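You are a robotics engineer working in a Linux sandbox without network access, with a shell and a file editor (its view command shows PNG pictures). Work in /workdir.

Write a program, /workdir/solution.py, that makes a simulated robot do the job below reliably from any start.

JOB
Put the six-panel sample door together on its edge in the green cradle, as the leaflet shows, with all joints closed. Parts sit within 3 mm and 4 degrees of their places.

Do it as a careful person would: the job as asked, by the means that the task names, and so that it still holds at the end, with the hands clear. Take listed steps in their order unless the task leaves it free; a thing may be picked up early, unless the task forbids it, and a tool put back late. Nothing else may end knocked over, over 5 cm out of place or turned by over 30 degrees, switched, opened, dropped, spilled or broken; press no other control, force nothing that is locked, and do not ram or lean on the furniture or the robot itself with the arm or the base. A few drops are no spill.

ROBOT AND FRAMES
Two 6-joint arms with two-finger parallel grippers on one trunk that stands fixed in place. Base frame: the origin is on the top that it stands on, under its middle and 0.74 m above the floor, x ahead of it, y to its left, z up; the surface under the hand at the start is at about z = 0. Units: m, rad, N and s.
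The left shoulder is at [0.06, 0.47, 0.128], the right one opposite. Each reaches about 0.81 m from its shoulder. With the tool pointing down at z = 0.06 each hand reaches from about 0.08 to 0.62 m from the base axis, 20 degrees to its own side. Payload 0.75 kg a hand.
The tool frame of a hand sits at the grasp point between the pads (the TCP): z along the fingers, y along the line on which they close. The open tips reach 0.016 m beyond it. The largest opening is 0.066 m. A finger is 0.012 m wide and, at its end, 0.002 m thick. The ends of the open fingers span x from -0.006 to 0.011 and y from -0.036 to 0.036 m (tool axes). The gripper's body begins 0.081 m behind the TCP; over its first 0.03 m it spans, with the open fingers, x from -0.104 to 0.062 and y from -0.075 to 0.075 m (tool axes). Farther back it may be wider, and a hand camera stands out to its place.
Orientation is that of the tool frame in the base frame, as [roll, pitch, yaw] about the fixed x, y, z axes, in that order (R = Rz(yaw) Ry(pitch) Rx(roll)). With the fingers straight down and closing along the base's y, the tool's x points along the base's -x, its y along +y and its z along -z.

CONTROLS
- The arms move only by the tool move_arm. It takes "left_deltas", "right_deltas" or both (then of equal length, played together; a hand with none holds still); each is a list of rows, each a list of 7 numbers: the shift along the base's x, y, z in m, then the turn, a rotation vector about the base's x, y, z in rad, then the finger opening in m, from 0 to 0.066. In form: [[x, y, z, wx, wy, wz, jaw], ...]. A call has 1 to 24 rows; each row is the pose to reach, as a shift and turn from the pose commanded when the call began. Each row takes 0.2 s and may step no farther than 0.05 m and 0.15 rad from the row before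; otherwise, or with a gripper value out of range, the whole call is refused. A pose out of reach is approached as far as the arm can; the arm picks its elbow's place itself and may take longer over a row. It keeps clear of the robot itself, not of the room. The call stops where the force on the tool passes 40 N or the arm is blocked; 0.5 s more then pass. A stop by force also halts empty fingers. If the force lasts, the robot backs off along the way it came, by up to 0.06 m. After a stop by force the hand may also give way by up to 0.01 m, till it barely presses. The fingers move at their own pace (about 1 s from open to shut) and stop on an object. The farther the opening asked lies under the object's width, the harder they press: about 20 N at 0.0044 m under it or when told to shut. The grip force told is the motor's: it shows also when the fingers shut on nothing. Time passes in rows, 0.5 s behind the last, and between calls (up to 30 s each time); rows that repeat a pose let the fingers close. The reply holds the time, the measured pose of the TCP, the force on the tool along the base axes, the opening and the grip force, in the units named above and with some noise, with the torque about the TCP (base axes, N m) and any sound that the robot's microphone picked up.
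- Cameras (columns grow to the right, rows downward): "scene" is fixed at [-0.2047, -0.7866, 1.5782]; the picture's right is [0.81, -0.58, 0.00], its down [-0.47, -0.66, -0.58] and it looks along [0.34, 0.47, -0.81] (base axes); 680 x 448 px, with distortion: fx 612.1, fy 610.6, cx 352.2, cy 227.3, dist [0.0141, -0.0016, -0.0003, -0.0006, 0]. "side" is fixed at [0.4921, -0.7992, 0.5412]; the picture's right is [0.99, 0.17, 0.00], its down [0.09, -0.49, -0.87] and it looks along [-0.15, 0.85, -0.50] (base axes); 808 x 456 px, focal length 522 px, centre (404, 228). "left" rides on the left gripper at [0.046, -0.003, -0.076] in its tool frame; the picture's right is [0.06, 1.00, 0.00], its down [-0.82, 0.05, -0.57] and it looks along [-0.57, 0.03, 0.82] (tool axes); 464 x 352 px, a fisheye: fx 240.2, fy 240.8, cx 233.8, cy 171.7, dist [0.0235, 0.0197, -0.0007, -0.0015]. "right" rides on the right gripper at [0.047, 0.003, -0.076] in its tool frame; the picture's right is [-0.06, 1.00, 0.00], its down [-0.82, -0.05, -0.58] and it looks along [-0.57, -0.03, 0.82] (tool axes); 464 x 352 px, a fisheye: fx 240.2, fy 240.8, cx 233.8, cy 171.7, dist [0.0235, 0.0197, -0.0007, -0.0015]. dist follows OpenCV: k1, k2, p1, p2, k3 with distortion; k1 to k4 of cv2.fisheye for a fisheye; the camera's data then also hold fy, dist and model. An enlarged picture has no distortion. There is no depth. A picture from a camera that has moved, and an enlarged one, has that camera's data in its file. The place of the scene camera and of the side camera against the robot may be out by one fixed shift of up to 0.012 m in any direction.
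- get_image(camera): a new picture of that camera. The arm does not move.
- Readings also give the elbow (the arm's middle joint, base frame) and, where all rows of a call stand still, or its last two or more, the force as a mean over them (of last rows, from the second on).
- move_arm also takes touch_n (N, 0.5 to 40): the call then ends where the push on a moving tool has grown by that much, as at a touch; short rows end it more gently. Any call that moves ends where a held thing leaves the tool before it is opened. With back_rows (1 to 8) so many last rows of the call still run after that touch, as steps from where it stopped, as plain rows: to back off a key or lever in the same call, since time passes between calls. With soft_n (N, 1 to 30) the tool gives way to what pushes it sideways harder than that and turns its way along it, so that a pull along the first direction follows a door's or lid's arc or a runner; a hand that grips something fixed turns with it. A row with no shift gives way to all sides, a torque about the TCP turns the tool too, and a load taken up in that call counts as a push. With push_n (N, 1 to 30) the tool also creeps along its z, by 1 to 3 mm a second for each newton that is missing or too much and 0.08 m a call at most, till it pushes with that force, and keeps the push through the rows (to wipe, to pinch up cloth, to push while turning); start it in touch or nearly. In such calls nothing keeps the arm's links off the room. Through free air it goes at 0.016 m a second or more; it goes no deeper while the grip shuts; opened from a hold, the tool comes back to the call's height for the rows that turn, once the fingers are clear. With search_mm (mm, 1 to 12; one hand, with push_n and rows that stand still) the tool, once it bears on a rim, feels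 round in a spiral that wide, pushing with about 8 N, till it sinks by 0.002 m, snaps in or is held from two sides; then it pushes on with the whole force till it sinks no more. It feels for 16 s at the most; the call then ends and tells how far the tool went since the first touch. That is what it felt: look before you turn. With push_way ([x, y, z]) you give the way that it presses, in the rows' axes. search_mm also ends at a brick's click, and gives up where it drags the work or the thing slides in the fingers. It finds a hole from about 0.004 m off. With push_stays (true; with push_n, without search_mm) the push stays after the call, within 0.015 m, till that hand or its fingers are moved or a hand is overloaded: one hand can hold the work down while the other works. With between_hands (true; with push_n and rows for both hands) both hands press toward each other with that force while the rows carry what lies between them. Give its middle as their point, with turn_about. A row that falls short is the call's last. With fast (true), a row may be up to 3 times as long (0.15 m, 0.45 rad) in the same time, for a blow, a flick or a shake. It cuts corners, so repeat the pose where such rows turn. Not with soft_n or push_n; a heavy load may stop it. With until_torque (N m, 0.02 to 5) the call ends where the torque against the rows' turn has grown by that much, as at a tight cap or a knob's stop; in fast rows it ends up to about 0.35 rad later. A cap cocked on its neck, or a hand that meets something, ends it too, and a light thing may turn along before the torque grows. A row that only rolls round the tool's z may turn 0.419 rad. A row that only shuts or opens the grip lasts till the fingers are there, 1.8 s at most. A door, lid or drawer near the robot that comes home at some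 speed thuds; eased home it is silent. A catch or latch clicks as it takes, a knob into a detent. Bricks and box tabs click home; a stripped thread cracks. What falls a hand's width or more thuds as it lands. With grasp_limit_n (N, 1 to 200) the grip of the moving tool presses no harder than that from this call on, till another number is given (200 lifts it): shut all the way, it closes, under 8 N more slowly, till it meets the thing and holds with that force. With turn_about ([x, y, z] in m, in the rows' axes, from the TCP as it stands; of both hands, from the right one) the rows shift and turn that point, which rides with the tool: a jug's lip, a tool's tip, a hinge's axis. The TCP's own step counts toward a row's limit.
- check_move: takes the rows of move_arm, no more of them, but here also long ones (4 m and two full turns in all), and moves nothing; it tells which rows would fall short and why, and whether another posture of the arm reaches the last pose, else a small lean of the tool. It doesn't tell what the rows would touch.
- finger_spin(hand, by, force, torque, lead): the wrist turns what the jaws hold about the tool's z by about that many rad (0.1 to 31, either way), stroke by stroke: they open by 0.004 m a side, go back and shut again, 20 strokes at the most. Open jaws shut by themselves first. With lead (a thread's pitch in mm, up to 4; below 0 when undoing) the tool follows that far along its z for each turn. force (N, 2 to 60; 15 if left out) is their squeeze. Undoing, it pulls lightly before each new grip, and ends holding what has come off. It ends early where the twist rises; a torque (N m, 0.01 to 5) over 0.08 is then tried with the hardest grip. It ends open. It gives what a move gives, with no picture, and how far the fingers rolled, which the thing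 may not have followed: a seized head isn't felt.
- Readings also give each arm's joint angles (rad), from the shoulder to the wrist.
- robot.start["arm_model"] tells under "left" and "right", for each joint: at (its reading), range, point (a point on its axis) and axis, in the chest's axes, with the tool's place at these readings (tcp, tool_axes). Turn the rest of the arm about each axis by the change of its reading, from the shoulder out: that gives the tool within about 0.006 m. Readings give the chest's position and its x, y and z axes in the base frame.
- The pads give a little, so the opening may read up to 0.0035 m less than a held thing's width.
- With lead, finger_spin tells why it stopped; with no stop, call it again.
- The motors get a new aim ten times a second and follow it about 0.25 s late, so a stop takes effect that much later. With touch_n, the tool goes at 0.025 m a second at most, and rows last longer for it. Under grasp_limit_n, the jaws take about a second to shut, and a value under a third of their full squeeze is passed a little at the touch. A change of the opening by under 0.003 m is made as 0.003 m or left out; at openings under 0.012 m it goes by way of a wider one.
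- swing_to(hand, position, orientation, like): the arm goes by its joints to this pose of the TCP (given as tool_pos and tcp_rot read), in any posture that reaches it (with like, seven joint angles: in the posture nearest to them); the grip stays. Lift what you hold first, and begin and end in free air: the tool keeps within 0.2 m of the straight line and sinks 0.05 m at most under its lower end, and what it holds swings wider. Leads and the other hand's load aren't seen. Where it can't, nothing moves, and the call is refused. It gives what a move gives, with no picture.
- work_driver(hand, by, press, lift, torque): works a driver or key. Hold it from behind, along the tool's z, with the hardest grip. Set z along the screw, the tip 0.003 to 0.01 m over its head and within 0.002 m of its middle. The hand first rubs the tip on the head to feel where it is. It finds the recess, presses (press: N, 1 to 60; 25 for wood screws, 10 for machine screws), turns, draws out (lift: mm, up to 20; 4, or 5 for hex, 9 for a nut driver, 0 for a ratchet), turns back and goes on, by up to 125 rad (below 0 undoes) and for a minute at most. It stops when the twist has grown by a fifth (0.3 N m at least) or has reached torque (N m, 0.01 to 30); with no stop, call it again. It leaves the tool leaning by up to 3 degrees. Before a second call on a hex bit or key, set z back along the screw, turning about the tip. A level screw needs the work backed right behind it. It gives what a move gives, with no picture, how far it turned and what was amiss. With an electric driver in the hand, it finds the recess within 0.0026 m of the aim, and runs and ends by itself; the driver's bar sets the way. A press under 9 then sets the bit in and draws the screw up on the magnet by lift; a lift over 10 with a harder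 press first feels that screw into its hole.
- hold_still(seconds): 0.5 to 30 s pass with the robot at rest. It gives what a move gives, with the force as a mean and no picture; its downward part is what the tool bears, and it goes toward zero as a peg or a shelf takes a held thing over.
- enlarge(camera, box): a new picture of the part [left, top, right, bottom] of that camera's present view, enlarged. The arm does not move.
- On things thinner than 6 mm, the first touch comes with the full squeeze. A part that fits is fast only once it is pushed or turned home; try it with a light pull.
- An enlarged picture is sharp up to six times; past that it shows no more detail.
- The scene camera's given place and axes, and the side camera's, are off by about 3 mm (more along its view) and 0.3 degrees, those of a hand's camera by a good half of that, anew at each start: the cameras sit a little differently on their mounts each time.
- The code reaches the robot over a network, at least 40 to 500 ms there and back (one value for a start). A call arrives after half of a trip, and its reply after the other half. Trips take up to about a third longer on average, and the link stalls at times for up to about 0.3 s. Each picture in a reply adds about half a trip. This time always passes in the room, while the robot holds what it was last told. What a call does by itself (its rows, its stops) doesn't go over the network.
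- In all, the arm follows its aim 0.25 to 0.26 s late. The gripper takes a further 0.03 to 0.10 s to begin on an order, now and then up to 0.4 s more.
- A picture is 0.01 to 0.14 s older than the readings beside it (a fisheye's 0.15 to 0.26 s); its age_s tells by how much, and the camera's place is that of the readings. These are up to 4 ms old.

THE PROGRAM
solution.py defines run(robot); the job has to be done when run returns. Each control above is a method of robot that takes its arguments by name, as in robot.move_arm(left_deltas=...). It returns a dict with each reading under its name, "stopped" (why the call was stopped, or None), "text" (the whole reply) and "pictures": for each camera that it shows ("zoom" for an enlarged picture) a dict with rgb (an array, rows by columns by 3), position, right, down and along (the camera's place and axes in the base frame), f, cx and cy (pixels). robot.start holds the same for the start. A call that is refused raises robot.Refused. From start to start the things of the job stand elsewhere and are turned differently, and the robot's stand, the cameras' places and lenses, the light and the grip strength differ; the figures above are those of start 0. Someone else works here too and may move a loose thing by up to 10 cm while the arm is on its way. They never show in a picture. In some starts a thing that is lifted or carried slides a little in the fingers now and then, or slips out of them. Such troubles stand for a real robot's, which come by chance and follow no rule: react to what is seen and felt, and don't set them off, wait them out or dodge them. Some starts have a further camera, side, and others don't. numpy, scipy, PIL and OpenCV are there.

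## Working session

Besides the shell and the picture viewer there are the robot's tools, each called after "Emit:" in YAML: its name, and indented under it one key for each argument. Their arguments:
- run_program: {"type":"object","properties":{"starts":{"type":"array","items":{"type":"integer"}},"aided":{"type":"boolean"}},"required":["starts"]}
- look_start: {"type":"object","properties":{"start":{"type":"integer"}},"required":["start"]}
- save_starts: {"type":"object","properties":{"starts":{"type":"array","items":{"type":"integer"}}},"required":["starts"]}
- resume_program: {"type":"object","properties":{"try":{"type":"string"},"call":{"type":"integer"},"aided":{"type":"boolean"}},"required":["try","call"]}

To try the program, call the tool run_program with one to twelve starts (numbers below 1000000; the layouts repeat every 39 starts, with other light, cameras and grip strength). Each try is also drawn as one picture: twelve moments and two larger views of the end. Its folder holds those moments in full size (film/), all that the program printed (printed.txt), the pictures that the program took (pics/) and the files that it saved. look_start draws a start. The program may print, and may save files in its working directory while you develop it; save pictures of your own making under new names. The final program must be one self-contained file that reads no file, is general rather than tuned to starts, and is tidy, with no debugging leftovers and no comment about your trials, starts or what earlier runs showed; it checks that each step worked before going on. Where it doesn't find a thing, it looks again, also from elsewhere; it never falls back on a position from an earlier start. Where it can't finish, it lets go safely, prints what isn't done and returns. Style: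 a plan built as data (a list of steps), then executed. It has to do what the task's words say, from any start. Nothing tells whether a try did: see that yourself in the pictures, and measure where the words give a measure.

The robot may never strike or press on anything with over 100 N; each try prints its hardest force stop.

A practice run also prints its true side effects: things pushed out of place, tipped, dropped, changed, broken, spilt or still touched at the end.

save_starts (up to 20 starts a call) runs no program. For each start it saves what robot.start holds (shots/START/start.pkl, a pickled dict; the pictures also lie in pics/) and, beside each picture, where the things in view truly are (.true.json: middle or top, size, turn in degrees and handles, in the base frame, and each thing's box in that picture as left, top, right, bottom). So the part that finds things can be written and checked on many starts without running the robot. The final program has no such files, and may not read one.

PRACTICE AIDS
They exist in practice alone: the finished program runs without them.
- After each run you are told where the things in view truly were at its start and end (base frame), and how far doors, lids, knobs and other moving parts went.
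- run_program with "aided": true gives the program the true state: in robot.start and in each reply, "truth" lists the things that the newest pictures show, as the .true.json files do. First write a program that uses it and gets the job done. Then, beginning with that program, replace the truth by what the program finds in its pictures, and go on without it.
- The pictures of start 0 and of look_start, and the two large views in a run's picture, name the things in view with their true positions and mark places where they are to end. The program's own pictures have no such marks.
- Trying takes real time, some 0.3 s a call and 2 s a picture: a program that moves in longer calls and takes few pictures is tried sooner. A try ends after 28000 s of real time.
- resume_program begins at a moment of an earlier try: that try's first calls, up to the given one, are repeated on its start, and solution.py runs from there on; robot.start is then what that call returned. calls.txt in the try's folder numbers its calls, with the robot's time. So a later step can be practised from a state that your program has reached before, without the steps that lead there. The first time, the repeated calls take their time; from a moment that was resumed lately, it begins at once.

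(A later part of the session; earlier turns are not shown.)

```bash
cd /workdir; cat src/60_space.py src/70_search.py
```

```text
# ---------------------------------------------------------------- free space, routes and viewpoints

def other(hand):
    return HANDS[1 - HANDS.index(hand)]


class Space:
    """What one arm has to keep clear of."""

    def __init__(self, belief, hand, without=(), also=(), other_arm=True):
        self.belief, self.hand = belief, hand
        groups = [STAND, WALLS.at(pose(belief.corner)), *also]
        groups += [FOOT.at(pose(chain.shoulder)) for chain in belief.chain.values()]
        groups += [thing.shape.boxes.at(belief.frame(thing)) for thing in belief.things
                   if thing not in without and thing.holder != hand and (other_arm or not thing.holder)]
        if other_arm:
            groups.append(self.body(other(hand), belief.angles[other(hand)], belief.opening[other(hand)]))
        self.boxes = Boxes.join(groups)

    def body(self, hand, angles, opening, load=None):
        """An arm's boxes at some readings; the load's boxes are given in the tool's axes."""
        upper, fore, tool = self.belief.links(hand, angles)
        gripper = hand_boxes(opening) if load is None else Boxes.join([hand_boxes(opening), load])
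        return Boxes.join([UPPER_ARM.boxes.at(upper), FOREARM.boxes.at(fore), gripper.at(tool)])

    def avoid(self, hand, postures):
        """Keeps clear of the other arm in these postures too."""
        bodies = [self.body(hand, angles, self.belief.opening[hand]) for angles in postures]
        self.boxes = Boxes.join([self.boxes] + bodies)

    def clearance(self, angles, opening, load=None):
        return self.body(self.hand, angles, opening, load).clearance(self.boxes)

    def present(self, angles):
        """The clearance with the jaws and the load as they are now."""
        held = self.belief.held_by(self.hand)
        return self.clearance(angles, self.belief.opening[self.hand], held and held.shape.boxes.at(held.frame))

    def stopovers(self, ends):
        """Postures that a route may lead through: above its ends, drawn back from them, and at random."""
        belief, random = self.belief, self.belief.random
        inward = belief.chain[self.hand].shoulder * [1, 1, 0]
        tools = [shifted(tool, up * EZ + back * unit(inward - tool[:3, 3] * [1, 1, 0]) - out * tool[:3, 2])
                 for tool in belief.tool(self.hand, ends)
                 for up, back, out in itertools.product((0, 0.05, 0.11, 0.19), (0, 0.1), (0, 0.06))][1:]
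        angles, strain = belief.solve(self.hand, np.array(tools))
        share = random.random((120, 6))
        scattered = share * ends[0] + (1 - share) * ends[1] + random.normal(0, 0.3, (120, 6)) - [0, 0.2, 0, 0, 0, 0]
        angles = np.vstack([angles[np.isfinite(strain)], scattered])
        return angles[np.isfinite(belief.solve(self.hand, belief.tool(self.hand, angles))[1]) & (angles[:, 4] > 0.25)]

    def route(self, goal, margin=0.025):
        """Corners of a free way through joint space, from a road map whose edges are checked as needed."""
        ends = np.array([self.belief.angles[self.hand], goal])
        allowed = self.present(ends) - 1.5 * MM
        nodes = self.stopovers(ends)
        nodes = np.vstack([ends, nodes[self.present(nodes) > np.minimum(margin, allowed.max() + 0.01)]])
        lengths = np.linalg.norm((nodes[:, None] - nodes) * [1, 1, 1, 0.5, 0.6, 0.4], axis=2) + 0.2
        checked = set()
        for _ in range(400):
            far, before = dijkstra(lengths, indices=0, return_predecessors=True)
            if not np.isfinite(far[1]):
                break
            way = [1]
            while way[0]:
                way.insert(0, before[way[0]])
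            for a, b in set(zip(way, way[1:])) - checked:
                path = np.linspace(nodes[a], nodes[b], 3 + int(np.abs(nodes[a] - nodes[b]).max() / 0.035))
                need = (allowed + 0.04 * np.linalg.norm(path[:, None] - ends, axis=2)).min(1)
                if (self.present(path) < np.minimum(margin, need)).any():
                    lengths[a, b] = lengths[b, a] = np.inf
                    break
                checked.add((a, b))
            else:
                return nodes[way[1:]]
        if margin > 0.015:
            return self.route(goal, 0.012)
        raise NoWay(f"the {self.hand} arm has no free way")

    def viewpoints(self, points, way, within=25, far=(0.17, 0.30)):
        """Postures, the best first, in which the camera sees these points, looking about this way."""
        belief, random, count = self.belief, self.belief.random, 1500
        aside = random.normal(0, within * DEG, (count, 3))
        along = unit(unit(np.asarray(way, float)) + aside)
        distance = random.uniform(*far, count)
        side = unit(np.cross(along, random.normal(size=(count, 3))))
        tools = np.tile(np.eye(4), (count, 1, 1))
        tools[:, :3, :3] = np.stack([np.cross(side, along), side, along], axis=2) @ turn(12 * DEG * EY)
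        lens = belief.lens(self.hand)[:3, 3]
        eyes = points.mean(0) - distance[:, None] * along
        tools[:, :3, 3] = eyes - tools[:, :3, :3] @ lens
        angles, cost = belief.solve(self.hand, tools)
        cost += 0.5 * (aside ** 2).sum(1) / (within * DEG) ** 2 + 10 * distance
        cost += 0.4 * np.linalg.norm(angles - belief.angles[self.hand], axis=1)
        rays = (points - eyes[:, None]) @ tools[:, :3, :3]
        pitch = np.arctan2(-rays[..., 0], rays[..., 2]) / DEG      # between the picture's top and the fingertips
        cost += 0.5 * np.maximum(np.abs(pitch - 11) - 13, 0).mean(1)
        best = np.argsort(cost)[:min(200, np.isfinite(cost).sum())]
        best = best[self.present(angles[best]) > 0.028][:25] if len(best) else best
        bodies = [(thing.shape, belief.frame(thing)) for thing in belief.things]
        bodies += belief.robot_bodies(other(self.hand), False)
        for index in best:
            depth = cast_scene(bodies, eyes[index], points - eyes[index])[0]
            cost[index] += 6 * np.mean((1 - depth) * distance[index] > 0.025)
        return angles[best[np.argsort(cost[best])]]


# ---------------------------------------------------------------- finding things on the table

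CELL = 3 * MM
MAP_X, MAP_Y = np.arange(-0.03, 0.86, CELL), np.arange(-0.70, 0.70, CELL)
HALF_TURNS = [np.eye(4), spin(EZ, 180), spin(EX, 180), spin(EY, 180)]
ALIKE = {"stile": HALF_TURNS[:2], "end rail": HALF_TURNS[::2]}      # turns that change nothing; all four if not listed
FLAT, UPRIGHT = [spin(EX, -90)], [np.eye(4)]
RESTING = {"stile": FLAT + UPRIGHT + [spin(EX, 180)], "rail": FLAT + [spin(EY, 90), spin(EY, -90)],
           "muntin": UPRIGHT + FLAT, "panel": FLAT}


def family(kind):
    return kind.split()[-1]


def alike(kind):
    return ALIKE.get(kind, HALF_TURNS)


class View:
    """A picture kept with the readings that go with it, and what its colours suggest."""

    def __init__(self, belief, picture):
        self.picture, self.angles, self.opening = picture, dict(belief.angles), dict(belief.opening)
        logs = np.log(cv2.resize(picture.rgb, None, fx=0.5, fy=0.5, interpolation=cv2.INTER_AREA))
        self.lit = (logs.max(2) > np.log(62)).astype(np.float32)
        grey = (self.lit > 0) & (np.abs(logs[..., 0] - logs[..., 2]) < 0.35) & (logs[..., 1] < logs[..., ::2].mean(2))
        red, green, blue = np.moveaxis(logs - np.median(logs[grey] if grey.any() else logs[0], axis=0), 2, 0)
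        glare = ramp(logs[..., 0], np.log(240), np.log(252))
        self.signs = {"wood": ramp(red - blue + 0.15 * glare, 0.3, 0.5) * ramp(red - green + 0.25 * glare, 0.06, 0.14),
                      "green": ramp(green - (red + blue) / 2, 0.13, 0.22),
                      "paper": ramp(red + 2 * (red - blue), 0.1, 0.4) * ramp(blue, -0.05, 0.05),
                      "wall": np.clip(green - (red + blue) / 2, 0, 0.1)}

    def recall(self, belief):
        """Sets a belief's arms to where they were when the picture was taken."""
        belief.set_arms(self.angles, self.opening)
        return belief


def ramp(value, low, high):
    return np.clip((value - low) / (high - low), 0, 1)


@dataclass
class Guess:
    kind: str
    frame: np.ndarray
    doubt: np.ndarray
    panels: tuple = ()      # in the slots of a rest

    def add_to(self, belief):
        thing = belief.add(self.kind, self.frame, self.doubt)
        for kind, slot in zip(self.panels, SLOTS):
            panel = belief.add(kind, self.frame, np.zeros(6))
            belief.put(panel, thing, pose([0, slot * MM, 0.042]), spread((2, 0.6, 0.3), (2, 0.3, 0.4)))
        return thing


class Search:
    """Finds what some views show and the belief does not hold yet."""

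    def __init__(self, belief, views):
        self.belief, self.views = belief, views

    def review(self):
        """Takes all views in again."""
        angles, opening = dict(self.belief.angles), self.belief.opening
        for view in self.views:
            view.recall(self.belief).see(view.picture)
        self.belief.set_arms(angles, opening)

    def chart(self, sign, height):
        """A map of how much the views show a sign at some height where no known body hides the spot."""
        cells = np.stack([*np.meshgrid(MAP_X, MAP_Y, indexing="ij"), np.full((len(MAP_X), len(MAP_Y)), height)], 2)
        total, weight = np.zeros((2, *cells.shape[:2]))
        for view in self.views:
            then, picture = view.recall(self.belief.copy()), view.picture
            camera = then.camera(picture.hand)
            pixels = np.stack(np.meshgrid(*[np.arange(2, size, 5) for size in picture.size]), 2)
            rays = picture.rays(pixels.reshape(-1, 2)) @ camera[:3, :3].T
            bare = cast_scene(then.bodies(picture.hand), camera[:3, 3], rays)[1].reshape(pixels.shape[:2]) < 0
            bare = cv2.resize(cv2.erode(bare.astype(np.float32), np.ones((3, 3))), view.lit.shape[::-1]) * view.lit
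            local = carry(inverse(camera), cells)
            local[..., 2] = np.maximum(local[..., 2], 1e-4)
            where = np.clip(picture.project(local) / 2 - 0.25, -9, 999).astype(np.float32)
            worth = cv2.remap(bare, where, None, cv2.INTER_LINEAR)
            worth *= (camera[2, 3] * 0.3 / ((cells - camera[:3, 3]) ** 2).sum(2)) ** 2
            total += worth * cv2.remap(view.signs[sign], where, None, cv2.INTER_LINEAR)
            weight += worth
        return (total / (weight + 0.01)).astype(np.float32), weight

    @staticmethod
    def match(chart, inside, around, yaws):
        """The best place for boxes inside which a map is high and around which it is low: (score, pose)."""
        reach = int(np.linalg.norm(np.abs(around.frames[:, :2, 3]) + around.half.max(1)[:, None], axis=1).max() / CELL) + 2
        best = (-1.0, np.eye(4))
        for yaw in yaws:
            masks = np.zeros((2, 2 * reach + 1, 2 * reach + 1), np.uint8)
            for mask, boxes in zip(masks, (inside, around)):
                for frame, half in zip(boxes.frames, boxes.half):
                    corners = carry(spin(EZ, yaw) @ frame, block(*half))[:, 1::-1] / CELL + reach
                    cv2.fillConvexPoly(mask, cv2.convexHull(np.round(corners * 16).astype(np.int32)), 1, shift=4)
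            masks[1][masks[0] > 0] = 0
            scores = cv2.filter2D(chart, -1, masks[0] / masks[0].sum() - masks[1] / masks[1].sum(),
                                  borderType=cv2.BORDER_CONSTANT)
            i, j = np.unravel_index(scores.argmax(), scores.shape)
            if scores[i, j] > best[0]:
                best = (scores[i, j], pose([MAP_X[i], MAP_Y[j], 0]) @ spin(EZ, yaw))
        return best

    def footprint(self, chart, kind, resting=np.eye(4), step=5):
        """The best match of a kind of thing that rests on the table this way up: (score, pose)."""
        shape = SHAPES[kind]
        resting = shifted(resting, -carry(resting, shape.corners)[:, 2].min() * EZ)
        boxes = shape.boxes.at(resting)
        score, frame = self.match(chart, Boxes(boxes.frames, boxes.half + 2 * MM),
                                  Boxes(boxes.frames, boxes.half + 14 * MM), np.arange(0, 180, step))
        return score, frame @ resting

    @staticmethod
    def wipe(chart, kind, frame):
        corners = carry(frame, SHAPES[kind].corners + np.sign(SHAPES[kind].corners) * 5 * MM)
        cells = np.round((corners[:, 1::-1] - [MAP_Y[0], MAP_X[0]]) / CELL).astype(np.int32)
        cv2.fillConvexPoly(chart, cv2.convexHull(cells), 0)

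    def best_views(self, point, count):
        def size(view):
            camera = view.recall(self.belief.copy()).camera(view.picture.hand)
            local = carry(inverse(camera), point)
            share = view.picture.project(local) / view.picture.size
            inside = local[2] > 0 and 0.03 < share.min() and share.max() < 0.97
            return inside * (1 if share[1] < 0.5 else 0.6) / np.linalg.norm(local)
        return sorted(self.views, key=size, reverse=True)[:count]

    def choose(self, guesses, count=4):
        """Adds the guess that the views bear out best, if they bear out any."""
        views, most, best = self.best_views(guesses[0].frame[:3, 3], count), 0.0, None
        for guess in guesses:
            trial, evidence = self.belief.copy(), 0.0
            thing = guess.add_to(trial)
            wanted = range(len(self.belief.things), len(trial.things))
            for view in views:
                fit = view.recall(trial).fit(view.picture, wanted)
                if fit and max(fit.support.values(), default=0) > 0.4:
                    trial.apply(fit.change)
                    trial.cov = fit.cov
            for view in views:
                fit = view.recall(trial).fit(view.picture, wanted)
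                evidence += fit.score - np.where(fit.edges.mixed, 0.25, 0.14).sum() if fit else 0
            if evidence > most:
                most, best = evidence, replace(guess, frame=thing.frame)
        return best and best.add_to(self.belief)

    def cradle(self):
        score, frame = self.footprint(self.chart("green", 0.012)[0], "cradle", step=3)
        if score > 0.2:
            if frame[1, 0] > 0:     # its x points to the right
                frame = frame @ spin(EZ, 180)
            self.belief.add("cradle", frame, spread((15, 15, 0.1), (0.03, 0.03, 4)))

    def leaflet(self):
        chart = self.chart("paper", 0.002)[0]
        score, frame = self.match(chart, Boxes.around([block(208, (0, 10), 1)]),
                                  Boxes.around([block(225, (-14, 10), 1)]), np.arange(-150, -29, 2))
        if score > 0.2:
            self.belief.add("leaflet", frame @ pose([0, 0.097, 0]), spread((6, 10, 1), (1, 0.3, 1.5)))

    def walls(self):
        chart, weight = self.chart("wall", 0.0)
        for axis, marks, low in ((0, MAP_X, 0.72), (1, MAP_Y, 0.56)):
            profile = (chart * weight).sum(1 - axis) / (weight.sum(1 - axis) + 1e-6)
            rise = np.convolve(profile, [1] * 4 + [0] + [-1] * 4, "same") / 4 * (marks > low)
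            if rise.max() > 0.01:
                self.belief.corner[axis] = marks[rise.argmax()] - 3 * MM

    def rests(self, chart):
        """Finds the panel rests and what stands in each of their slots."""
        while self.belief.lacking(["rest"]):
            score, frame = self.footprint(chart, "rest")
            if score < 0.4:
                return
            self.wipe(chart, "rest", frame)
            self.choose([Guess("rest", frame @ spin(EZ, yaw), spread((4, 4, 0.1), (0.1, 0.1, 3)), panels) for yaw in (0, 90)
                         for panels in set(itertools.permutations(["small panel", "large panel", "large panel"]))])

    def parts(self, chart, kinds, any_way_up):
        """Finds the lacking parts of one family and wipes them off the map."""
        untried = chart.copy()
        doubt = spread((4, 4, 5), (8, 8, 6)) if any_way_up else spread((3, 3, 0.1), (0.1, 0.1, 4))
        ways = list(itertools.product(kinds, RESTING[family(kinds[0])][:None if any_way_up else 1]))

        def matches(chart):
            return [(*self.footprint(chart, kind, resting, 2 if kind == "stile" else 6), kind) for kind, resting in ways]

        for _ in range(8):
            if not self.belief.lacking(kinds):
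                return
            best, place, kind = max(matches(untried), key=lambda match: match[0])
            if best < 0.4:
                return
            near = np.hypot(MAP_X[:, None] - place[0, 3], MAP_Y - place[1, 3]) < SHAPES[kind].high.max() + 0.05
            guesses = [Guess(kind, frame, doubt) for score, frame, kind in matches(untried * near) if score > 0.5 * best]
            if thing := self.choose(guesses):
                self.wipe(chart, thing.kind, thing.frame)
                self.wipe(untried, thing.kind, thing.frame)
                if sum(other.kind == thing.kind for other in self.belief.things) > STOCK[thing.kind]:
                    self.belief.remove(thing)
            self.wipe(untried, kind, place)

    def large_things(self):
        for kind, find in (("cradle", self.cradle), ("leaflet", self.leaflet)):
            if self.belief.lacking([kind]):
                find()
                self.review()
        if self.belief.lacking(["rest"]):
            self.rests(self.chart("wood", 0.011)[0])
        self.families(["stile", "rail"], False)

    def families(self, names, any_way_up):
        groups = [[kind for kind in STOCK if family(kind) == name] for name in names]
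        if self.belief.lacking(sum(groups, [])):
            chart = self.chart("wood", 0.011)[0]
            for kinds in groups:
                self.parts(chart, kinds, any_way_up)
            self.review()

    def spots(self):
        """Where the views show wood that nothing accounts for, the largest spots first."""
        wood = cv2.morphologyEx((self.chart("wood", 0.011)[0] > 0.5).astype(np.uint8), cv2.MORPH_OPEN, np.ones((4, 4)))
        _, _, stats, middles = cv2.connectedComponentsWithStats(wood)
        return [[MAP_X[0], MAP_Y[0]] + middles[i, ::-1] * CELL for i in 1 + np.argsort(-stats[1:, cv2.CC_STAT_AREA])]
```

```bash
cd /workdir; cat src/80_plan.py src/85_steps.py src/90_bench.py
```

```text
# ---------------------------------------------------------------- grips and hand-overs

JAW_ROOM = 12 * MM                      # jaws open by this much more than a part is wide
BACK = 0.045                            # a hand comes in and leaves along its axis by this much
HAND_OVER_COST = 4.0
GRIP = np.dtype([("frame", float, (4, 4)), ("width", float), ("cost", float)])

# The flat faces of a part (half sizes, mm), how far from its middle it may be held, and the axes that jaws close along.
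FACES = {"stile": ((200, 10, 16), 30, (1, 2)),
         "end rail": ((18, 10, 63), 50, (0, 1)), "middle rail": ((16, 10, 63), 50, (0, 1)),
         "long muntin": ((51.5, 10, 12), 40, (1, 2)), "short muntin": ((27.5, 10, 12), 40, (1, 2)),
         "large panel": ((40.5, 7, 14), 40, (1,)), "small panel": ((16.5, 7, 14), 40, (1,))}


@functools.cache
def all_grips(kind):
    """Poses of the tool in a part's axes. It costs to hold with little of the pads or far from the middle."""
    half, lever, axes = FACES[kind]
    half, grips = np.array(half) * MM, []
    pad = np.array(list(itertools.product(np.linspace(-6, 6, 5), [0], np.linspace(-8, 8, 7)))) * MM
    for axis in axes:
        closing, first = np.eye(3)[axis], np.eye(3)[axis - 1]
        reach = np.minimum(half - 5 * MM, lever * MM) * (1 - closing)
        spots = np.unique(list(itertools.product(*np.linspace(-reach, reach, 5).T)), axis=0)
        for angle, side in itertools.product(range(0, 360, 10), (1, -1)):
            approach = turn(closing * angle * DEG) @ first
            tool = np.c_[np.cross(side * closing, approach), side * closing, approach]
            bare = (np.abs(spots[:, None] + pad @ tool.T) > half).any(2).mean(1)
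            costs = 4 * bare + (np.linalg.norm(spots, axis=1) / (lever * MM)) ** 2
            grips += [(pose(spot - tool @ PAD, tool), 2 * half[axis], cost) for spot, cost in zip(spots, costs)]
    grips = np.array(grips, GRIP).view(np.recarray)
    return grips[Boxes.join([PALM.boxes, LENS.boxes]).at(grips.frame).clearance(SHAPES[kind].boxes) > 10 * MM]


def present_grip(part):
    frame = inverse(part.frame)
    width = 2 * FACES[part.kind][0][np.abs(frame[:3, 1]).argmax()] * MM
    return np.array([(frame, width, 0)], GRIP).view(np.recarray)


def priced(grips, costs):
    """Those of the grips that are possible, with more costs added."""
    grips = grips.copy()
    grips.cost += costs
    return grips[np.isfinite(grips.cost)]


@dataclass(frozen=True)
class Leeway:
    """What a posture has to leave free: room around the hand (m) and at the joints' ends (rad)."""
    room: float
    joints: float


PLANNED, AS_HELD = Leeway(3 * MM, 0.07), Leeway(1.5 * MM, 0.0)      # a grip never comes out quite as planned


def tightness(clearance, least):
    return np.where(clearance > least, 2 * np.exp((least - np.maximum(clearance, least)) / (2.5 * MM)), np.inf)


def drawn_back(tools, by=BACK):
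    return tools @ pose(-by * EZ)


@dataclass
class Choice:
    """How to hold a part and, if it has to change hands, where and with which grip the other hand takes it."""
    cost: float
    hand: str = None
    grip: np.record = None
    meeting: np.ndarray = None
    next_grip: np.record = None


class Planner:
    """Finds the cheapest way to get a part to a goal that it enters from above, past some gates."""

    def __init__(self, belief, part, goal, gates):
        self.belief, self.part, self.goal, self.gates = belief, part, goal, gates
        self.space = {hand: Space(belief, hand, [part], other_arm=False) for hand in HANDS}
        self.onward = functools.cache(self.onward)

    def reach(self, hand, tools, widths, leeway=PLANNED):
        """The strain and the clearance of a hand at some poses, be it open or shut on the part."""
        angles, strain = self.belief.solve(hand, tools, leeway.joints)
        clearance = np.full(len(tools), -1.0)
        for width in np.unique(widths):
            chosen = np.isfinite(strain) & (widths == width)
            if chosen.any():
                clearance[chosen] = np.minimum(*[self.space[hand].clearance(angles[chosen], width + room)
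                                                 for room in (0, JAW_ROOM)])
        return strain, clearance

    def picks(self, hand):
        """The grips with which a hand can take the part from where it lies and lift it."""
        grips, frame = all_grips(self.part.kind), self.part.frame
        strain, clearance = self.reach(hand, frame @ grips.frame, grips.width)
        grips = priced(grips, np.where(clearance > 2.2 * MM, strain, np.inf))
        for up, back, least in ((6 * MM, 0, 2 * MM), (0, BACK, 6 * MM), (BACK, 0, 6 * MM)):
            strain, clearance = self.reach(hand, drawn_back(shifted(frame, up * EZ) @ grips.frame, back), grips.width)
            grips = priced(grips, 0.2 * strain + tightness(clearance, least))
        return grips

    def fits(self, hand, frames, widths, leeway=PLANNED):
        """For each grip the cost of fitting the part with it, and how high above its goal the hand must let go."""
        costs, let_go = np.zeros(len(frames)), np.full(len(frames), np.inf)
        going = np.arange(len(frames))
        entered = max(self.gates.min() - 0.014, 0)
        for rise in np.r_[self.gates.max() + 0.03, np.linspace(entered, 0, 1 + int(np.ceil(entered / 0.004)))]:
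            strain, clearance = self.reach(hand, shifted(self.goal, rise * EZ) @ frames[going], widths[going], leeway)
            if rise >= entered:
                costs[going] += 0.7 * strain + 0.5 * tightness(clearance, leeway.room)
            going = going[clearance > leeway.room]
            let_go[going] = rise
        return costs + let_go / 0.02 + (let_go / 0.025) ** 2, let_go

    def best_fits(self, hand, grips, leeway=PLANNED):
        """For each grip the least cost of fitting the part, the half turn that gives it, and the height to let go at."""
        turns = np.array(alike(self.part.kind))
        costs, let_go = np.stack([self.fits(hand, turned @ grips.frame, grips.width, leeway) for turned in turns], 1)
        best = costs.argmin(0), np.arange(len(grips))
        return costs[best], turns[best[0]], let_go[best]

    def some(self, grips, count):
        """Cheap grips of several sorts."""
        return grips[np.argsort(grips.cost - 0.6 * self.belief.random.gumbel(size=len(grips)))[:count]]

    def onward(self, hand, hand_overs):
        """Grips of a hand, with the cost of fitting the part after so many hand-overs."""
        grips = all_grips(self.part.kind)
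        if hand_overs:
            grips = self.some(grips, 60)
            return priced(grips, self.meetings(hand, grips, self.onward(other(hand), hand_overs - 1))[0].min((0, 2), initial=np.inf))
        grips = self.some(priced(grips, self.fits(hand, grips.frame, grips.width)[0]), 24)
        twins = [np.rec.fromarrays([turned @ grips.frame, grips.width, grips.cost], GRIP) for turned in alike(self.part.kind)]
        return np.concatenate(twins).view(np.recarray)

    def meetings(self, giver, held, taken):
        """The cost of a hand-over and all that follows it, for each pose of the part and each pair of grips."""
        random, count = self.belief.random, 1200
        poses = np.tile(np.eye(4), (count, 1, 1))
        poses[:, :3, :3] = Rotation.from_quat(random.normal(size=(count, 4))).as_matrix()
        poses[:, :3, 3] = random.uniform([0.2, -0.08, 0.17], [0.38, 0.08, 0.33], (count, 3))
        poses = poses[self.part.shape.boxes.at(poses).clearance(self.space[giver].boxes) > 0.035]
        strains = []
        for hand, grips in ((giver, held), (other(giver), taken)):
            tools = poses[:, None] @ grips.frame
            strain = sum(self.belief.solve(hand, drawn_back(tools, back), PLANNED.joints)[1] for back in (0, BACK + 0.02))
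            strains.append((0.5 * strain + 2 * np.maximum(tools[..., 2, 2] + 0.3, 0)).astype(np.float32))
        room = np.zeros((len(held), len(taken)))
        for (i, grip), width in itertools.product(enumerate(held), np.unique(taken.width)):
            chosen = taken.width == width
            room[i, chosen] = hand_boxes(width + JAW_ROOM).at(taken.frame[chosen]).clearance(
                hand_boxes(grip.width + JAW_ROOM).at(grip.frame))
        pairs = HAND_OVER_COST + tightness(room / 2, 3.5 * MM) + taken.cost
        return strains[0][:, :, None] + strains[1][:, None] + pairs.astype(np.float32), poses

    def can_meet(self, giver, meeting, held, taken):
        bodies = []
        for hand, grip in ((giver, held), (other(giver), taken)):
            angles = self.belief.solve(hand, np.array([meeting @ grip.frame, drawn_back(meeting @ grip.frame)]))[0]
            if self.space[hand].clearance(angles, grip.width + JAW_ROOM).min() < 0.025:
                return False
            bodies.append([self.space[hand].body(hand, at, grip.width + JAW_ROOM) for at in angles])
        return min(a.clearance(b)[0] for a, b in itertools.product(*bodies)) > 7 * MM

    def choose(self, hand, grips, best, leeway=PLANNED):
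        """The best choice among these grips of a hand, if it beats the best so far."""
        if not len(grips):
            return best
        many = self.some(grips, 200)
        costs = many.cost + self.best_fits(hand, many, leeway)[0]
        if costs.min() < best.cost:
            best = Choice(costs.min(), hand, many[costs.argmin()])
        for hand_overs in (1, 2):
            if best.cost < grips.cost.min() + (HAND_OVER_COST + 2) * hand_overs + 2:
                break
            held, taken = self.some(grips, 40), self.onward(other(hand), hand_overs - 1)
            costs, poses = self.meetings(hand, held, taken)
            costs += held.cost[:, None].astype(np.float32)
            for _ in range(60 if costs.size else 0):
                m, i, j = np.unravel_index(costs.argmin(), costs.shape)
                if costs[m, i, j] >= best.cost:
                    break
                if self.can_meet(hand, poses[m], held[i], taken[j]):
                    best = Choice(costs[m, i, j], hand, held[i], poses[m], taken[j])
                costs[m] = np.inf
        return best


# ---------------------------------------------------------------- the leaflet's steps

@dataclass
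class Gate:
    """Where a part may catch on its way down into the door."""
    height: float           # above its place
    play: np.ndarray        # how far out of line it may be there, along the door and through it
    lead: int = 0           # which end goes past it first, if it is too tight for both at once: -1 left, 1 right


@dataclass
class Step:
    name: str
    kind: str
    place: np.ndarray       # in the cradle's axes
    gates: list             # from the top down
    mates: tuple            # the steps whose parts guide it in


def leaflet_steps():
    steps = []

    def add(name, kind, x, z, gates, mates=(), turned=np.eye(4)):
        gates = [Gate(gate[0] * MM, np.array(gate[1:3]) * MM, *gate[3:]) for gate in gates]
        steps.append(Step(name, kind, pose([x * MM, 0, z * MM]) @ turned, gates, tuple(mates)))

    rails = {"left end rail": -END_RAIL_X, "left middle rail": -MIDDLE_RAIL_X,
             "right middle rail": MIDDLE_RAIL_X, "right end rail": END_RAIL_X}
    bays = list(zip(("left", "middle", "right"), (-BAY_X, 0, BAY_X), itertools.pairwise(rails)))
    tenon, end_tenon = [(20, 4, 2), (13, 2, 3)], [(20, 2.2, 2), (13, 2, 3)]

    add("bottom stile", "stile", 0, 28, [(21, 5, 2.8), (18, 3, 4)])
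    for name, x in rails.items():
        kind = name.split(maxsplit=1)[1]
        add(name, kind, x, 107, end_tenon if kind == "end rail" else tenon, ["bottom stile"], spin(EZ, 180 * (x > 0)))
    for bay, x, mates in bays:
        add(f"lower {bay} panel", "large panel" if x else "small panel", x, 69.5,
            [(152.5, 3, 2.5), (132.5, 2.5, 1.4)], mates)
    for bay, x, mates in bays:
        add(f"{bay} muntin", "long muntin" if x else "short muntin", x, 107,
            [(88, 3.5, 2.5), (75, 2, 3, -1 if x < 0 else 1), (68.3, 2.5, 2)], mates)
    for bay, x, mates in bays:
        add(f"upper {bay} panel", "large panel" if x else "small panel", x, 144.5,
            [(77.5, 3, 2.5), (57.5, 2.5, 1.4)], mates)
    add("top stile", "stile", 0, 186, end_tenon, rails, spin(EX, 180))
    return steps


PLAN = leaflet_steps()


# ---------------------------------------------------------------- getting about and looking

UNSEEN = Boxes.around([block((100, 800), 600, (0, 80)), block((460, 800), 400, (0, 130)),
                       block((520, 800), 400, (0, 270))])       # kept clear of until the table has been seen
DOWNWARD = np.diag([-1.0, 1.0, -1.0])


class Bench:
    """Both arms, the belief, and the parts that are in the door so far."""

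    def __init__(self, robot):
        self.belief = Belief(robot.start)
        self.arms = {hand: Arm(robot, self.belief, hand) for hand in HANDS}
        self.placed = {}
        self.unseen = [UNSEEN]

    @property
    def door(self):
        return next(thing for thing in self.belief.things if thing.kind == "cradle")

    def loose_parts(self, kind=None):
        return [thing for thing in self.belief.things
                if thing.kind in FACES and thing not in self.placed.values() and kind in (None, thing.kind)]

    def goal(self, step):
        """A step's place, shifted as far as the parts that guide it in stand off theirs."""
        goal = self.door.frame @ step.place
        shifts = [np.zeros(3)] * (not step.mates)
        for mate in (self.placed[name] for name in step.mates):
            meant = self.door.frame @ mate.place
            joint = carry(inverse(meant), goal[:3, 3] + step.gates[-1].height * EZ)
            joint = np.clip(joint, mate.shape.low, mate.shape.high)
            shifts.append(carry(mate.frame, joint) - carry(meant, joint))
        return shifted(goal, np.mean(shifts, axis=0) * [1, 1, 0])

    def steady(self):
        """Rails that nothing pushes on stand upright in their places."""
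        for thing in self.placed.values():
            if family(thing.kind) == "rail":
                self.belief.put(thing, self.door, thing.place, SEATED["rail"])

    def planner(self, step, part):
        return Planner(self.belief, part, self.goal(step), np.array([gate.height for gate in step.gates]))

    def space(self, hand, **options):
        return Space(self.belief, hand, also=self.unseen, **options)

    def nearer_hand(self, point):
        return min(HANDS, key=lambda hand: np.linalg.norm(self.belief.chain[hand].shoulder - point))

    def go(self, hand, angles):
        arm = self.arms[hand]
        corners = np.vstack([arm.angles, self.space(hand).route(angles)])
        stopped = arm.follow(np.vstack([np.linspace(a, b, 12)[1:] for a, b in itertools.pairwise(corners)]))
        if stopped:
            raise Trouble(f"the {hand} arm was stopped on its way: {stopped}")

    def go_to(self, hand, tool):
        self.go(hand, self.belief.solve(hand, tool)[0])

    def park(self, hand):
        """Takes a hand out of the other's way."""
        side = 1 if hand == "left" else -1
        tools = [pose([x, side * y, z], DOWNWARD) for x in (0.36, 0.42) for y in (0.33, 0.39) for z in (0.2, 0.25)]
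        angles, strain = self.belief.solve(hand, np.array(tools))
        best = angles[np.argmin(strain - 200 * self.space(hand, other_arm=False).present(angles))]
        if np.abs(best - self.arms[hand].angles).max() > 0.3:
            self.go(hand, best)

    def withdraw(self, hand):
        """Draws a hand straight away from what is near it: back, upward or in between."""
        arm, space = self.arms[hand], self.space(hand)

        def merit(goal):
            path = arm.line(goal)
            clearance = space.present(path)
            strain = self.belief.solve(hand, goal)[1]
            return clearance.min() * 10 + clearance[-1] - min(strain, 50) * MM

        ways = unit(np.array([-arm.tool[:3, 2] * back + EZ * (1 - back) for back in (0, 0.4, 0.6, 1)]))
        arm.slide(max((shifted(arm.tool, way * far) for way in ways for far in (0.03, 0.065, 0.11)), key=merit), 0.5,
                  free=False)

    def back_off(self):
        for hand in HANDS:
            if self.space(hand).present(self.arms[hand].angles)[0] < 0.015:
                self.withdraw(hand)

    def face(self, hand, points, way, space=None, **options):
        """Brings a hand's camera to see some points. Tells whether it could."""
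        for angles in (space or self.space(hand)).viewpoints(points, way, **options)[:3]:
            try:
                self.go(hand, angles)
                return True
            except NoWay:
                continue
        return False

    def face_door(self, hand, points, slant=0.25, space=None):
        """Brings a hand's camera before the door, looking at a slant toward the other arm's side."""
        way = self.door.frame[:3, 1] + [0, -slant * np.sign(self.belief.chain[hand].shoulder[1]), -0.45]
        return any(self.face(hand, points, way, space, within=within, far=(0.18, far))
                   for within, far in ((13, 0.32), (25, 0.38), (40, 0.45)))

    def look(self, hand, points=None):
        """Takes in a new picture. A held part that it does not show where expected may have slid in the fingers."""
        picture = self.arms[hand].picture(points)
        support = self.belief.see(picture)
        slid = [thing for thing, share in support.items() if thing.holder and share < 0.55]
        for thing in slid:
            self.belief.loosen_grip(thing, 5, 8)
        return self.belief.see(picture) if slid else support

    def look_at(self, hand, part):
        """Takes in a new picture, which has to show a part and its loose neighbours where they are believed to be."""
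        for thing, share in self.look(hand).items():
            near = np.linalg.norm(gap(self.belief.frame(thing), self.belief.frame(part))[:3]) < 0.15
            if share < (0.45 if thing is part else 0.2 * (near and thing in self.loose_parts())):
                raise Lost(thing)


def near_piece(kind, frame, hand, around=0.0):
    """Corners around a part, or around a stile's end on a hand's side."""
    corners = SHAPES[kind].corners.copy()
    if kind == "stile":
        side = np.sign(frame[1, 0]) * (1 if hand == "left" else -1)
        corners[:, 0] = side * (0.145 + 0.055 * np.sign(corners[:, 0]))
    return np.maximum(carry(frame, corners + np.sign(corners - corners.mean(0)) * [around, 0, around]), [-9, -9, 0.015])
```

```bash
cd /workdir; cat src/91_find.py src/92_take.py
```

```text
# ---------------------------------------------------------------- looking for things

# Points of the table and the ways to look at them.
SURVEY = {"left": [((0.40, 0.05), (0.5, -0.6)), ((0.36, 0.10), (-0.25, -0.25)), ((0.17, 0.2), (-0.35, -0.3)),
                   ((0.32, 0.36), (-0.3, 0.35)), ((0.30, 0.45), (0.1, 0.5)), ((0.55, 0.45), (0.6, 0.3)),
                   ((0.53, 0.17), (0.6, 0)), ((0.35, 0.3), (0, -0.6))],
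          "right": [((0.40, 0), (0.5, 0.6)), ((0.33, -0.08), (-0.3, 0.25)), ((0.27, -0.33), (-0.3, -0.1)),
                    ((0.5, -0.3), (0.6, -0.1)), ((0.53, -0.1), (0.5, 0.1)), ((0.4, -0.28), (0, 0.6))]}


def take_views(bench, hand, sights):
    views = []
    bench.park(other(hand))
    for point, way in sights:
        if bench.face(hand, np.array([[*point, 0]]), [*way, -1], within=8, far=(0.28, 0.36)):
            views.append(View(bench.belief, bench.arms[hand].picture()))
    return views


def examine(bench, search, any_way_up):
    """Takes a closer look at wood that nothing accounts for. Tells what is lacking after that."""
    for spot in search.spots()[:len(bench.belief.lacking()) + 2] if bench.belief.lacking() else []:
        hand = bench.nearer_hand(np.r_[spot, 0])
        away = 0.25 * unit(spot - bench.belief.chain[hand].shoulder[:2])
        search.views += take_views(bench, hand, [(spot, away + side * away[::-1] * [1, -1]) for side in (1, -1)])
    search.review()
    search.families(RESTING, any_way_up)
    return bench.belief.lacking()


def survey(bench):
    """Looks the table over until everything is found."""
    for attempt in range(3):
        aside = bench.belief.random.normal(0, 0.03 * attempt, 2)
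        views = [view for hand in HANDS
                 for view in take_views(bench, hand, [(point + aside, way) for point, way in SURVEY[hand]])]
        search = Search(bench.belief, views)
        search.large_things()
        if not bench.placed and not bench.belief.lacking(["cradle"]):
            search.walls()
        lacking = examine(bench, search, any_way_up=bool(attempt or bench.placed))
        if not lacking:
            bench.unseen = []
            return
    raise Trouble("not found: " + ", ".join(lacking))


def find_in_door(bench, step):
    """Looks for a step's part anywhere on its way into the door."""
    goal, top, views = bench.goal(step), step.gates[0].height, []
    for hand, slant in itertools.product(HANDS, (0.1, 0.7)):
        points = near_piece(step.kind, goal, hand)
        bench.park(other(hand))
        if bench.face_door(hand, np.vstack([points, points + top * EZ]), slant):
            views.append(View(bench.belief, bench.arms[hand].picture()))
    search = Search(bench.belief, views)
    search.review()
    doubt = spread((2, 2, 3), (3, 1.5, 0.7) if step.kind == "stile" else (3, 4, 2))
    if part := search.choose([Guess(step.kind, shifted(goal, rise * EZ), doubt) for rise in np.arange(0, top + 0.006, 0.006)]):
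        part.groove_seen = True
        search.review()
    return part


def find_in_hand(bench, part):
    """Looks with both cameras how a part sits in the fingers."""
    watcher, points = other(part.holder), carry(bench.belief.frame(part), part.shape.corners)
    bench.belief.loosen_grip(part, 10, 20)
    bench.look(part.holder)
    if bench.face(watcher, points, unit(points.mean(0) - bench.belief.camera(watcher)[:3, 3]), within=40, far=(0.2, 0.3)):
        bench.look(watcher)


def relocate(bench, step, part):
    """Looks for a part that is not where it was: there, in the door, nearby, and at last anywhere."""
    if part.holder:
        return find_in_hand(bench, part)
    belief, near = bench.belief, part.frame[:2, 3]
    belief.remove(part)
    bench.back_off()
    if part.kind == step.kind and np.linalg.norm(near - bench.goal(step)[:2, 3]) < 0.04 and find_in_door(bench, step):
        return
    bench.unseen = [Boxes.around([block(130, 130, (0, 80))]).at(pose([*near, 0]))]
    views = take_views(bench, bench.nearer_hand(np.r_[near, 0]), [(near, way) for way in ((0.35, 0), (-0.2, 0.3), (-0.2, -0.3))])
    search = Search(belief, views)
    search.review()
    search.choose([Guess(part.kind, part.frame, spread((3, 3, 1), (2, 2, 4)))])
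    if examine(bench, search, any_way_up=True):
        survey(bench)
    bench.unseen = []


def stripes(bench, part, axis, side):
    """The greatest step in brightness across one side of a part; None if that side cannot be seen."""
    hand, length = bench.nearer_hand(part.frame[:3, 3]), np.eye(3)[2 - axis]
    middle = side * part.shape.high[axis] * np.eye(3)[axis]
    if part.kind == "stile":        # between its mortises
        middle += BAY_X * MM * EX * np.sign(part.frame[1, 0] * bench.belief.chain[hand].shoulder[1])
    patch = middle + (np.linspace(-25, 25, 25)[:, None, None] * length + np.linspace(-7, 7, 15)[:, None] * EY) * MM
    points = carry(part.frame, patch).reshape(-1, 3)
    outward = side * part.frame[:3, axis]
    bench.park(other(hand))
    if outward[2] < -0.5 or not bench.face(hand, points[::31], -outward - EZ, within=12, far=(0.15, 0.22)):
        return None
    bench.look_at(hand, part)
    picture = bench.arms[hand].picture(points)
    local = carry(inverse(bench.belief.camera(hand)) @ part.frame, patch)
    profile = np.log(picture.colours(picture.project(local)).mean((0, 2)))
    steps = profile[2:] - profile[:-2]
    return np.abs(steps - np.median(steps)).max()


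def find_groove(bench, part):
    """Makes sure on which side a part that has one groove has it."""
    axis, unclear = (2 if part.kind == "stile" else 0), 0.11
    here = stripes(bench, part, axis, 1) or unclear
    if here < 2 * unclear:
        there = stripes(bench, part, axis, -1) or unclear
        if there == here:
            raise Trouble(f"the groove of a {part.kind} cannot be seen")
        if there > here:
            bench.belief.turn_over(part, spin(EY, 180))
    part.groove_seen = True


# ---------------------------------------------------------------- taking parts

def choose_part(bench, step):
    """The part for a step that is in the door's way, or else the easiest to fit, and how to take it."""
    best, chosen, parts = Choice(np.inf), None, bench.loose_parts(step.kind)
    door = Boxes.around([block(205, 20, (0, 300))]).at(bench.door.frame)
    for part in [part for part in parts if part.shape.boxes.at(part.frame).clearance(door)[0] < 0] or parts:
        if part.kind in ALIKE and not part.groove_seen:
            find_groove(bench, part)
        planner = bench.planner(step, part)
        for hand in HANDS:
            choice = planner.choose(hand, planner.picks(hand), best)
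            if choice is not best:
                best, chosen = choice, part
    if chosen is None:
        raise Trouble(f"no {step.kind} lies so that it can be taken and fitted")
    return chosen, best


def grasp(bench, hand, part, grip):
    """Closes in on a part by sight and shuts the jaws on it."""
    arm, belief = bench.arms[hand], bench.belief

    def target(back):
        return drawn_back(belief.frame(part) @ grip.frame, back)

    arm.set_jaw(WIDE)
    bench.go_to(hand, target(BACK + 0.02))
    belief.loosen_thing(part, spread((1.5, 1.5, 0.1), (0.1, 0.1, 1)))
    bench.look_at(hand, part)
    arm.set_jaw(grip.width + JAW_ROOM)
    try:
        arm.slide(target(0.028), 0.6)
        bench.look_at(hand, part)
        arm.settle(target(0.024), spread(2, 1.5), pose(PAD))
        arm.slide(target(0), 0.3, free=False)
        bench.look_at(hand, part)
        if np.linalg.norm(gap(target(0), arm.tool)[:3]) > 6 * MM:
            raise Lost(part)
        arm.settle(target(0), spread(1.5, 1.5), pose(PAD), tries=2)
        arm.set_jaw(0)
        if abs(arm.opening - grip.width) > 3.5 * MM:
            raise Lost(part)
    except Lost:
        arm.set_jaw(grip.width + JAW_ROOM)
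        arm.slide(drawn_back(arm.tool, BACK + 0.02), free=False)
        raise
    belief.note_grasp(part, hand)


def let_go(bench, hand):
    arm = bench.arms[hand]
    arm.set_jaw(arm.opening + JAW_ROOM)
    bench.withdraw(hand)


def check_held(bench, part):
    """Sees how far a part has slid in the fingers."""
    bench.belief.loosen_grip(part, 1, 2)
    bench.look(part.holder)


def pick(bench, part, choice):
    arm = bench.arms[choice.hand]
    bench.park(other(choice.hand))
    grasp(bench, choice.hand, part, choice.grip)
    for _ in range(5):
        if stopped := arm.slide(shifted(arm.tool, BACK * EZ), free=False):
            raise Trouble(f"a {part.kind} cannot be lifted: {stopped}")
        if bench.space(choice.hand).present(arm.angles)[0] > 4 * MM:
            break
    check_held(bench, part)


def hand_over(bench, part, choice):
    giver, taker = part.holder, other(part.holder)
    bench.park(taker)
    bench.go_to(giver, choice.meeting @ inverse(part.frame))
    check_held(bench, part)
    grasp(bench, taker, part, choice.next_grip)
    let_go(bench, giver)
    check_held(bench, part)
    bench.park(giver)


def bring_to_hand(bench, step, part):
    """Hands a part over until it is held so that it can be fitted."""
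    for _ in range(4):
        choice = bench.planner(step, part).choose(part.holder, present_grip(part), Choice(np.inf), AS_HELD)
        if choice.hand is None:
            break
        if choice.meeting is None:
            return
        hand_over(bench, part, choice)
    raise Trouble(f"the {step.name} is not held so that it can be fitted")


def put_down(bench, part):
    """Lays a held part on a free spot of the table."""
    hand, belief, count = part.holder, bench.belief, 4000
    ways = np.array([way @ turned for way in RESTING[family(part.kind)] + UPRIGHT for turned in HALF_TURNS])
    frames = np.array([spin(EZ, yaw) for yaw in belief.random.uniform(0, 360, count)]) @ belief.random.choice(ways, count)
    frames[:, :2, 3] = belief.random.uniform([0.15, -0.5], [0.65, 0.5], (count, 2))
    frames[:, 2, 3] = np.abs(frames[:, 2, :3]) @ part.shape.high + MM
    angles, strain = belief.solve(hand, frames @ inverse(part.frame))
    others = Boxes.join([thing.shape.boxes.at(belief.frame(thing)) for thing in belief.things if thing is not part])
    room = bench.space(hand, other_arm=False).clearance(angles, belief.opening[hand] + JAW_ROOM)
    cost = strain + tightness(room, 2 * MM) + 50 * frames[:, 2, 3] + tightness(part.shape.boxes.at(frames).clearance(others), 0.02)
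    if cost.min() == np.inf:
        raise Trouble(f"there is no free spot for a {part.kind}")
    bench.park(other(hand))
    bench.go_to(hand, shifted(frames[cost.argmin()], BACK * EZ) @ inverse(part.frame))
    check_held(bench, part)
    bench.arms[hand].slide(frames[cost.argmin()] @ inverse(part.frame), 0.2, free=False)
    belief.hand_to(part, None)
    belief.loosen_thing(part, spread((2, 2, 1), 2))
    let_go(bench, hand)
```

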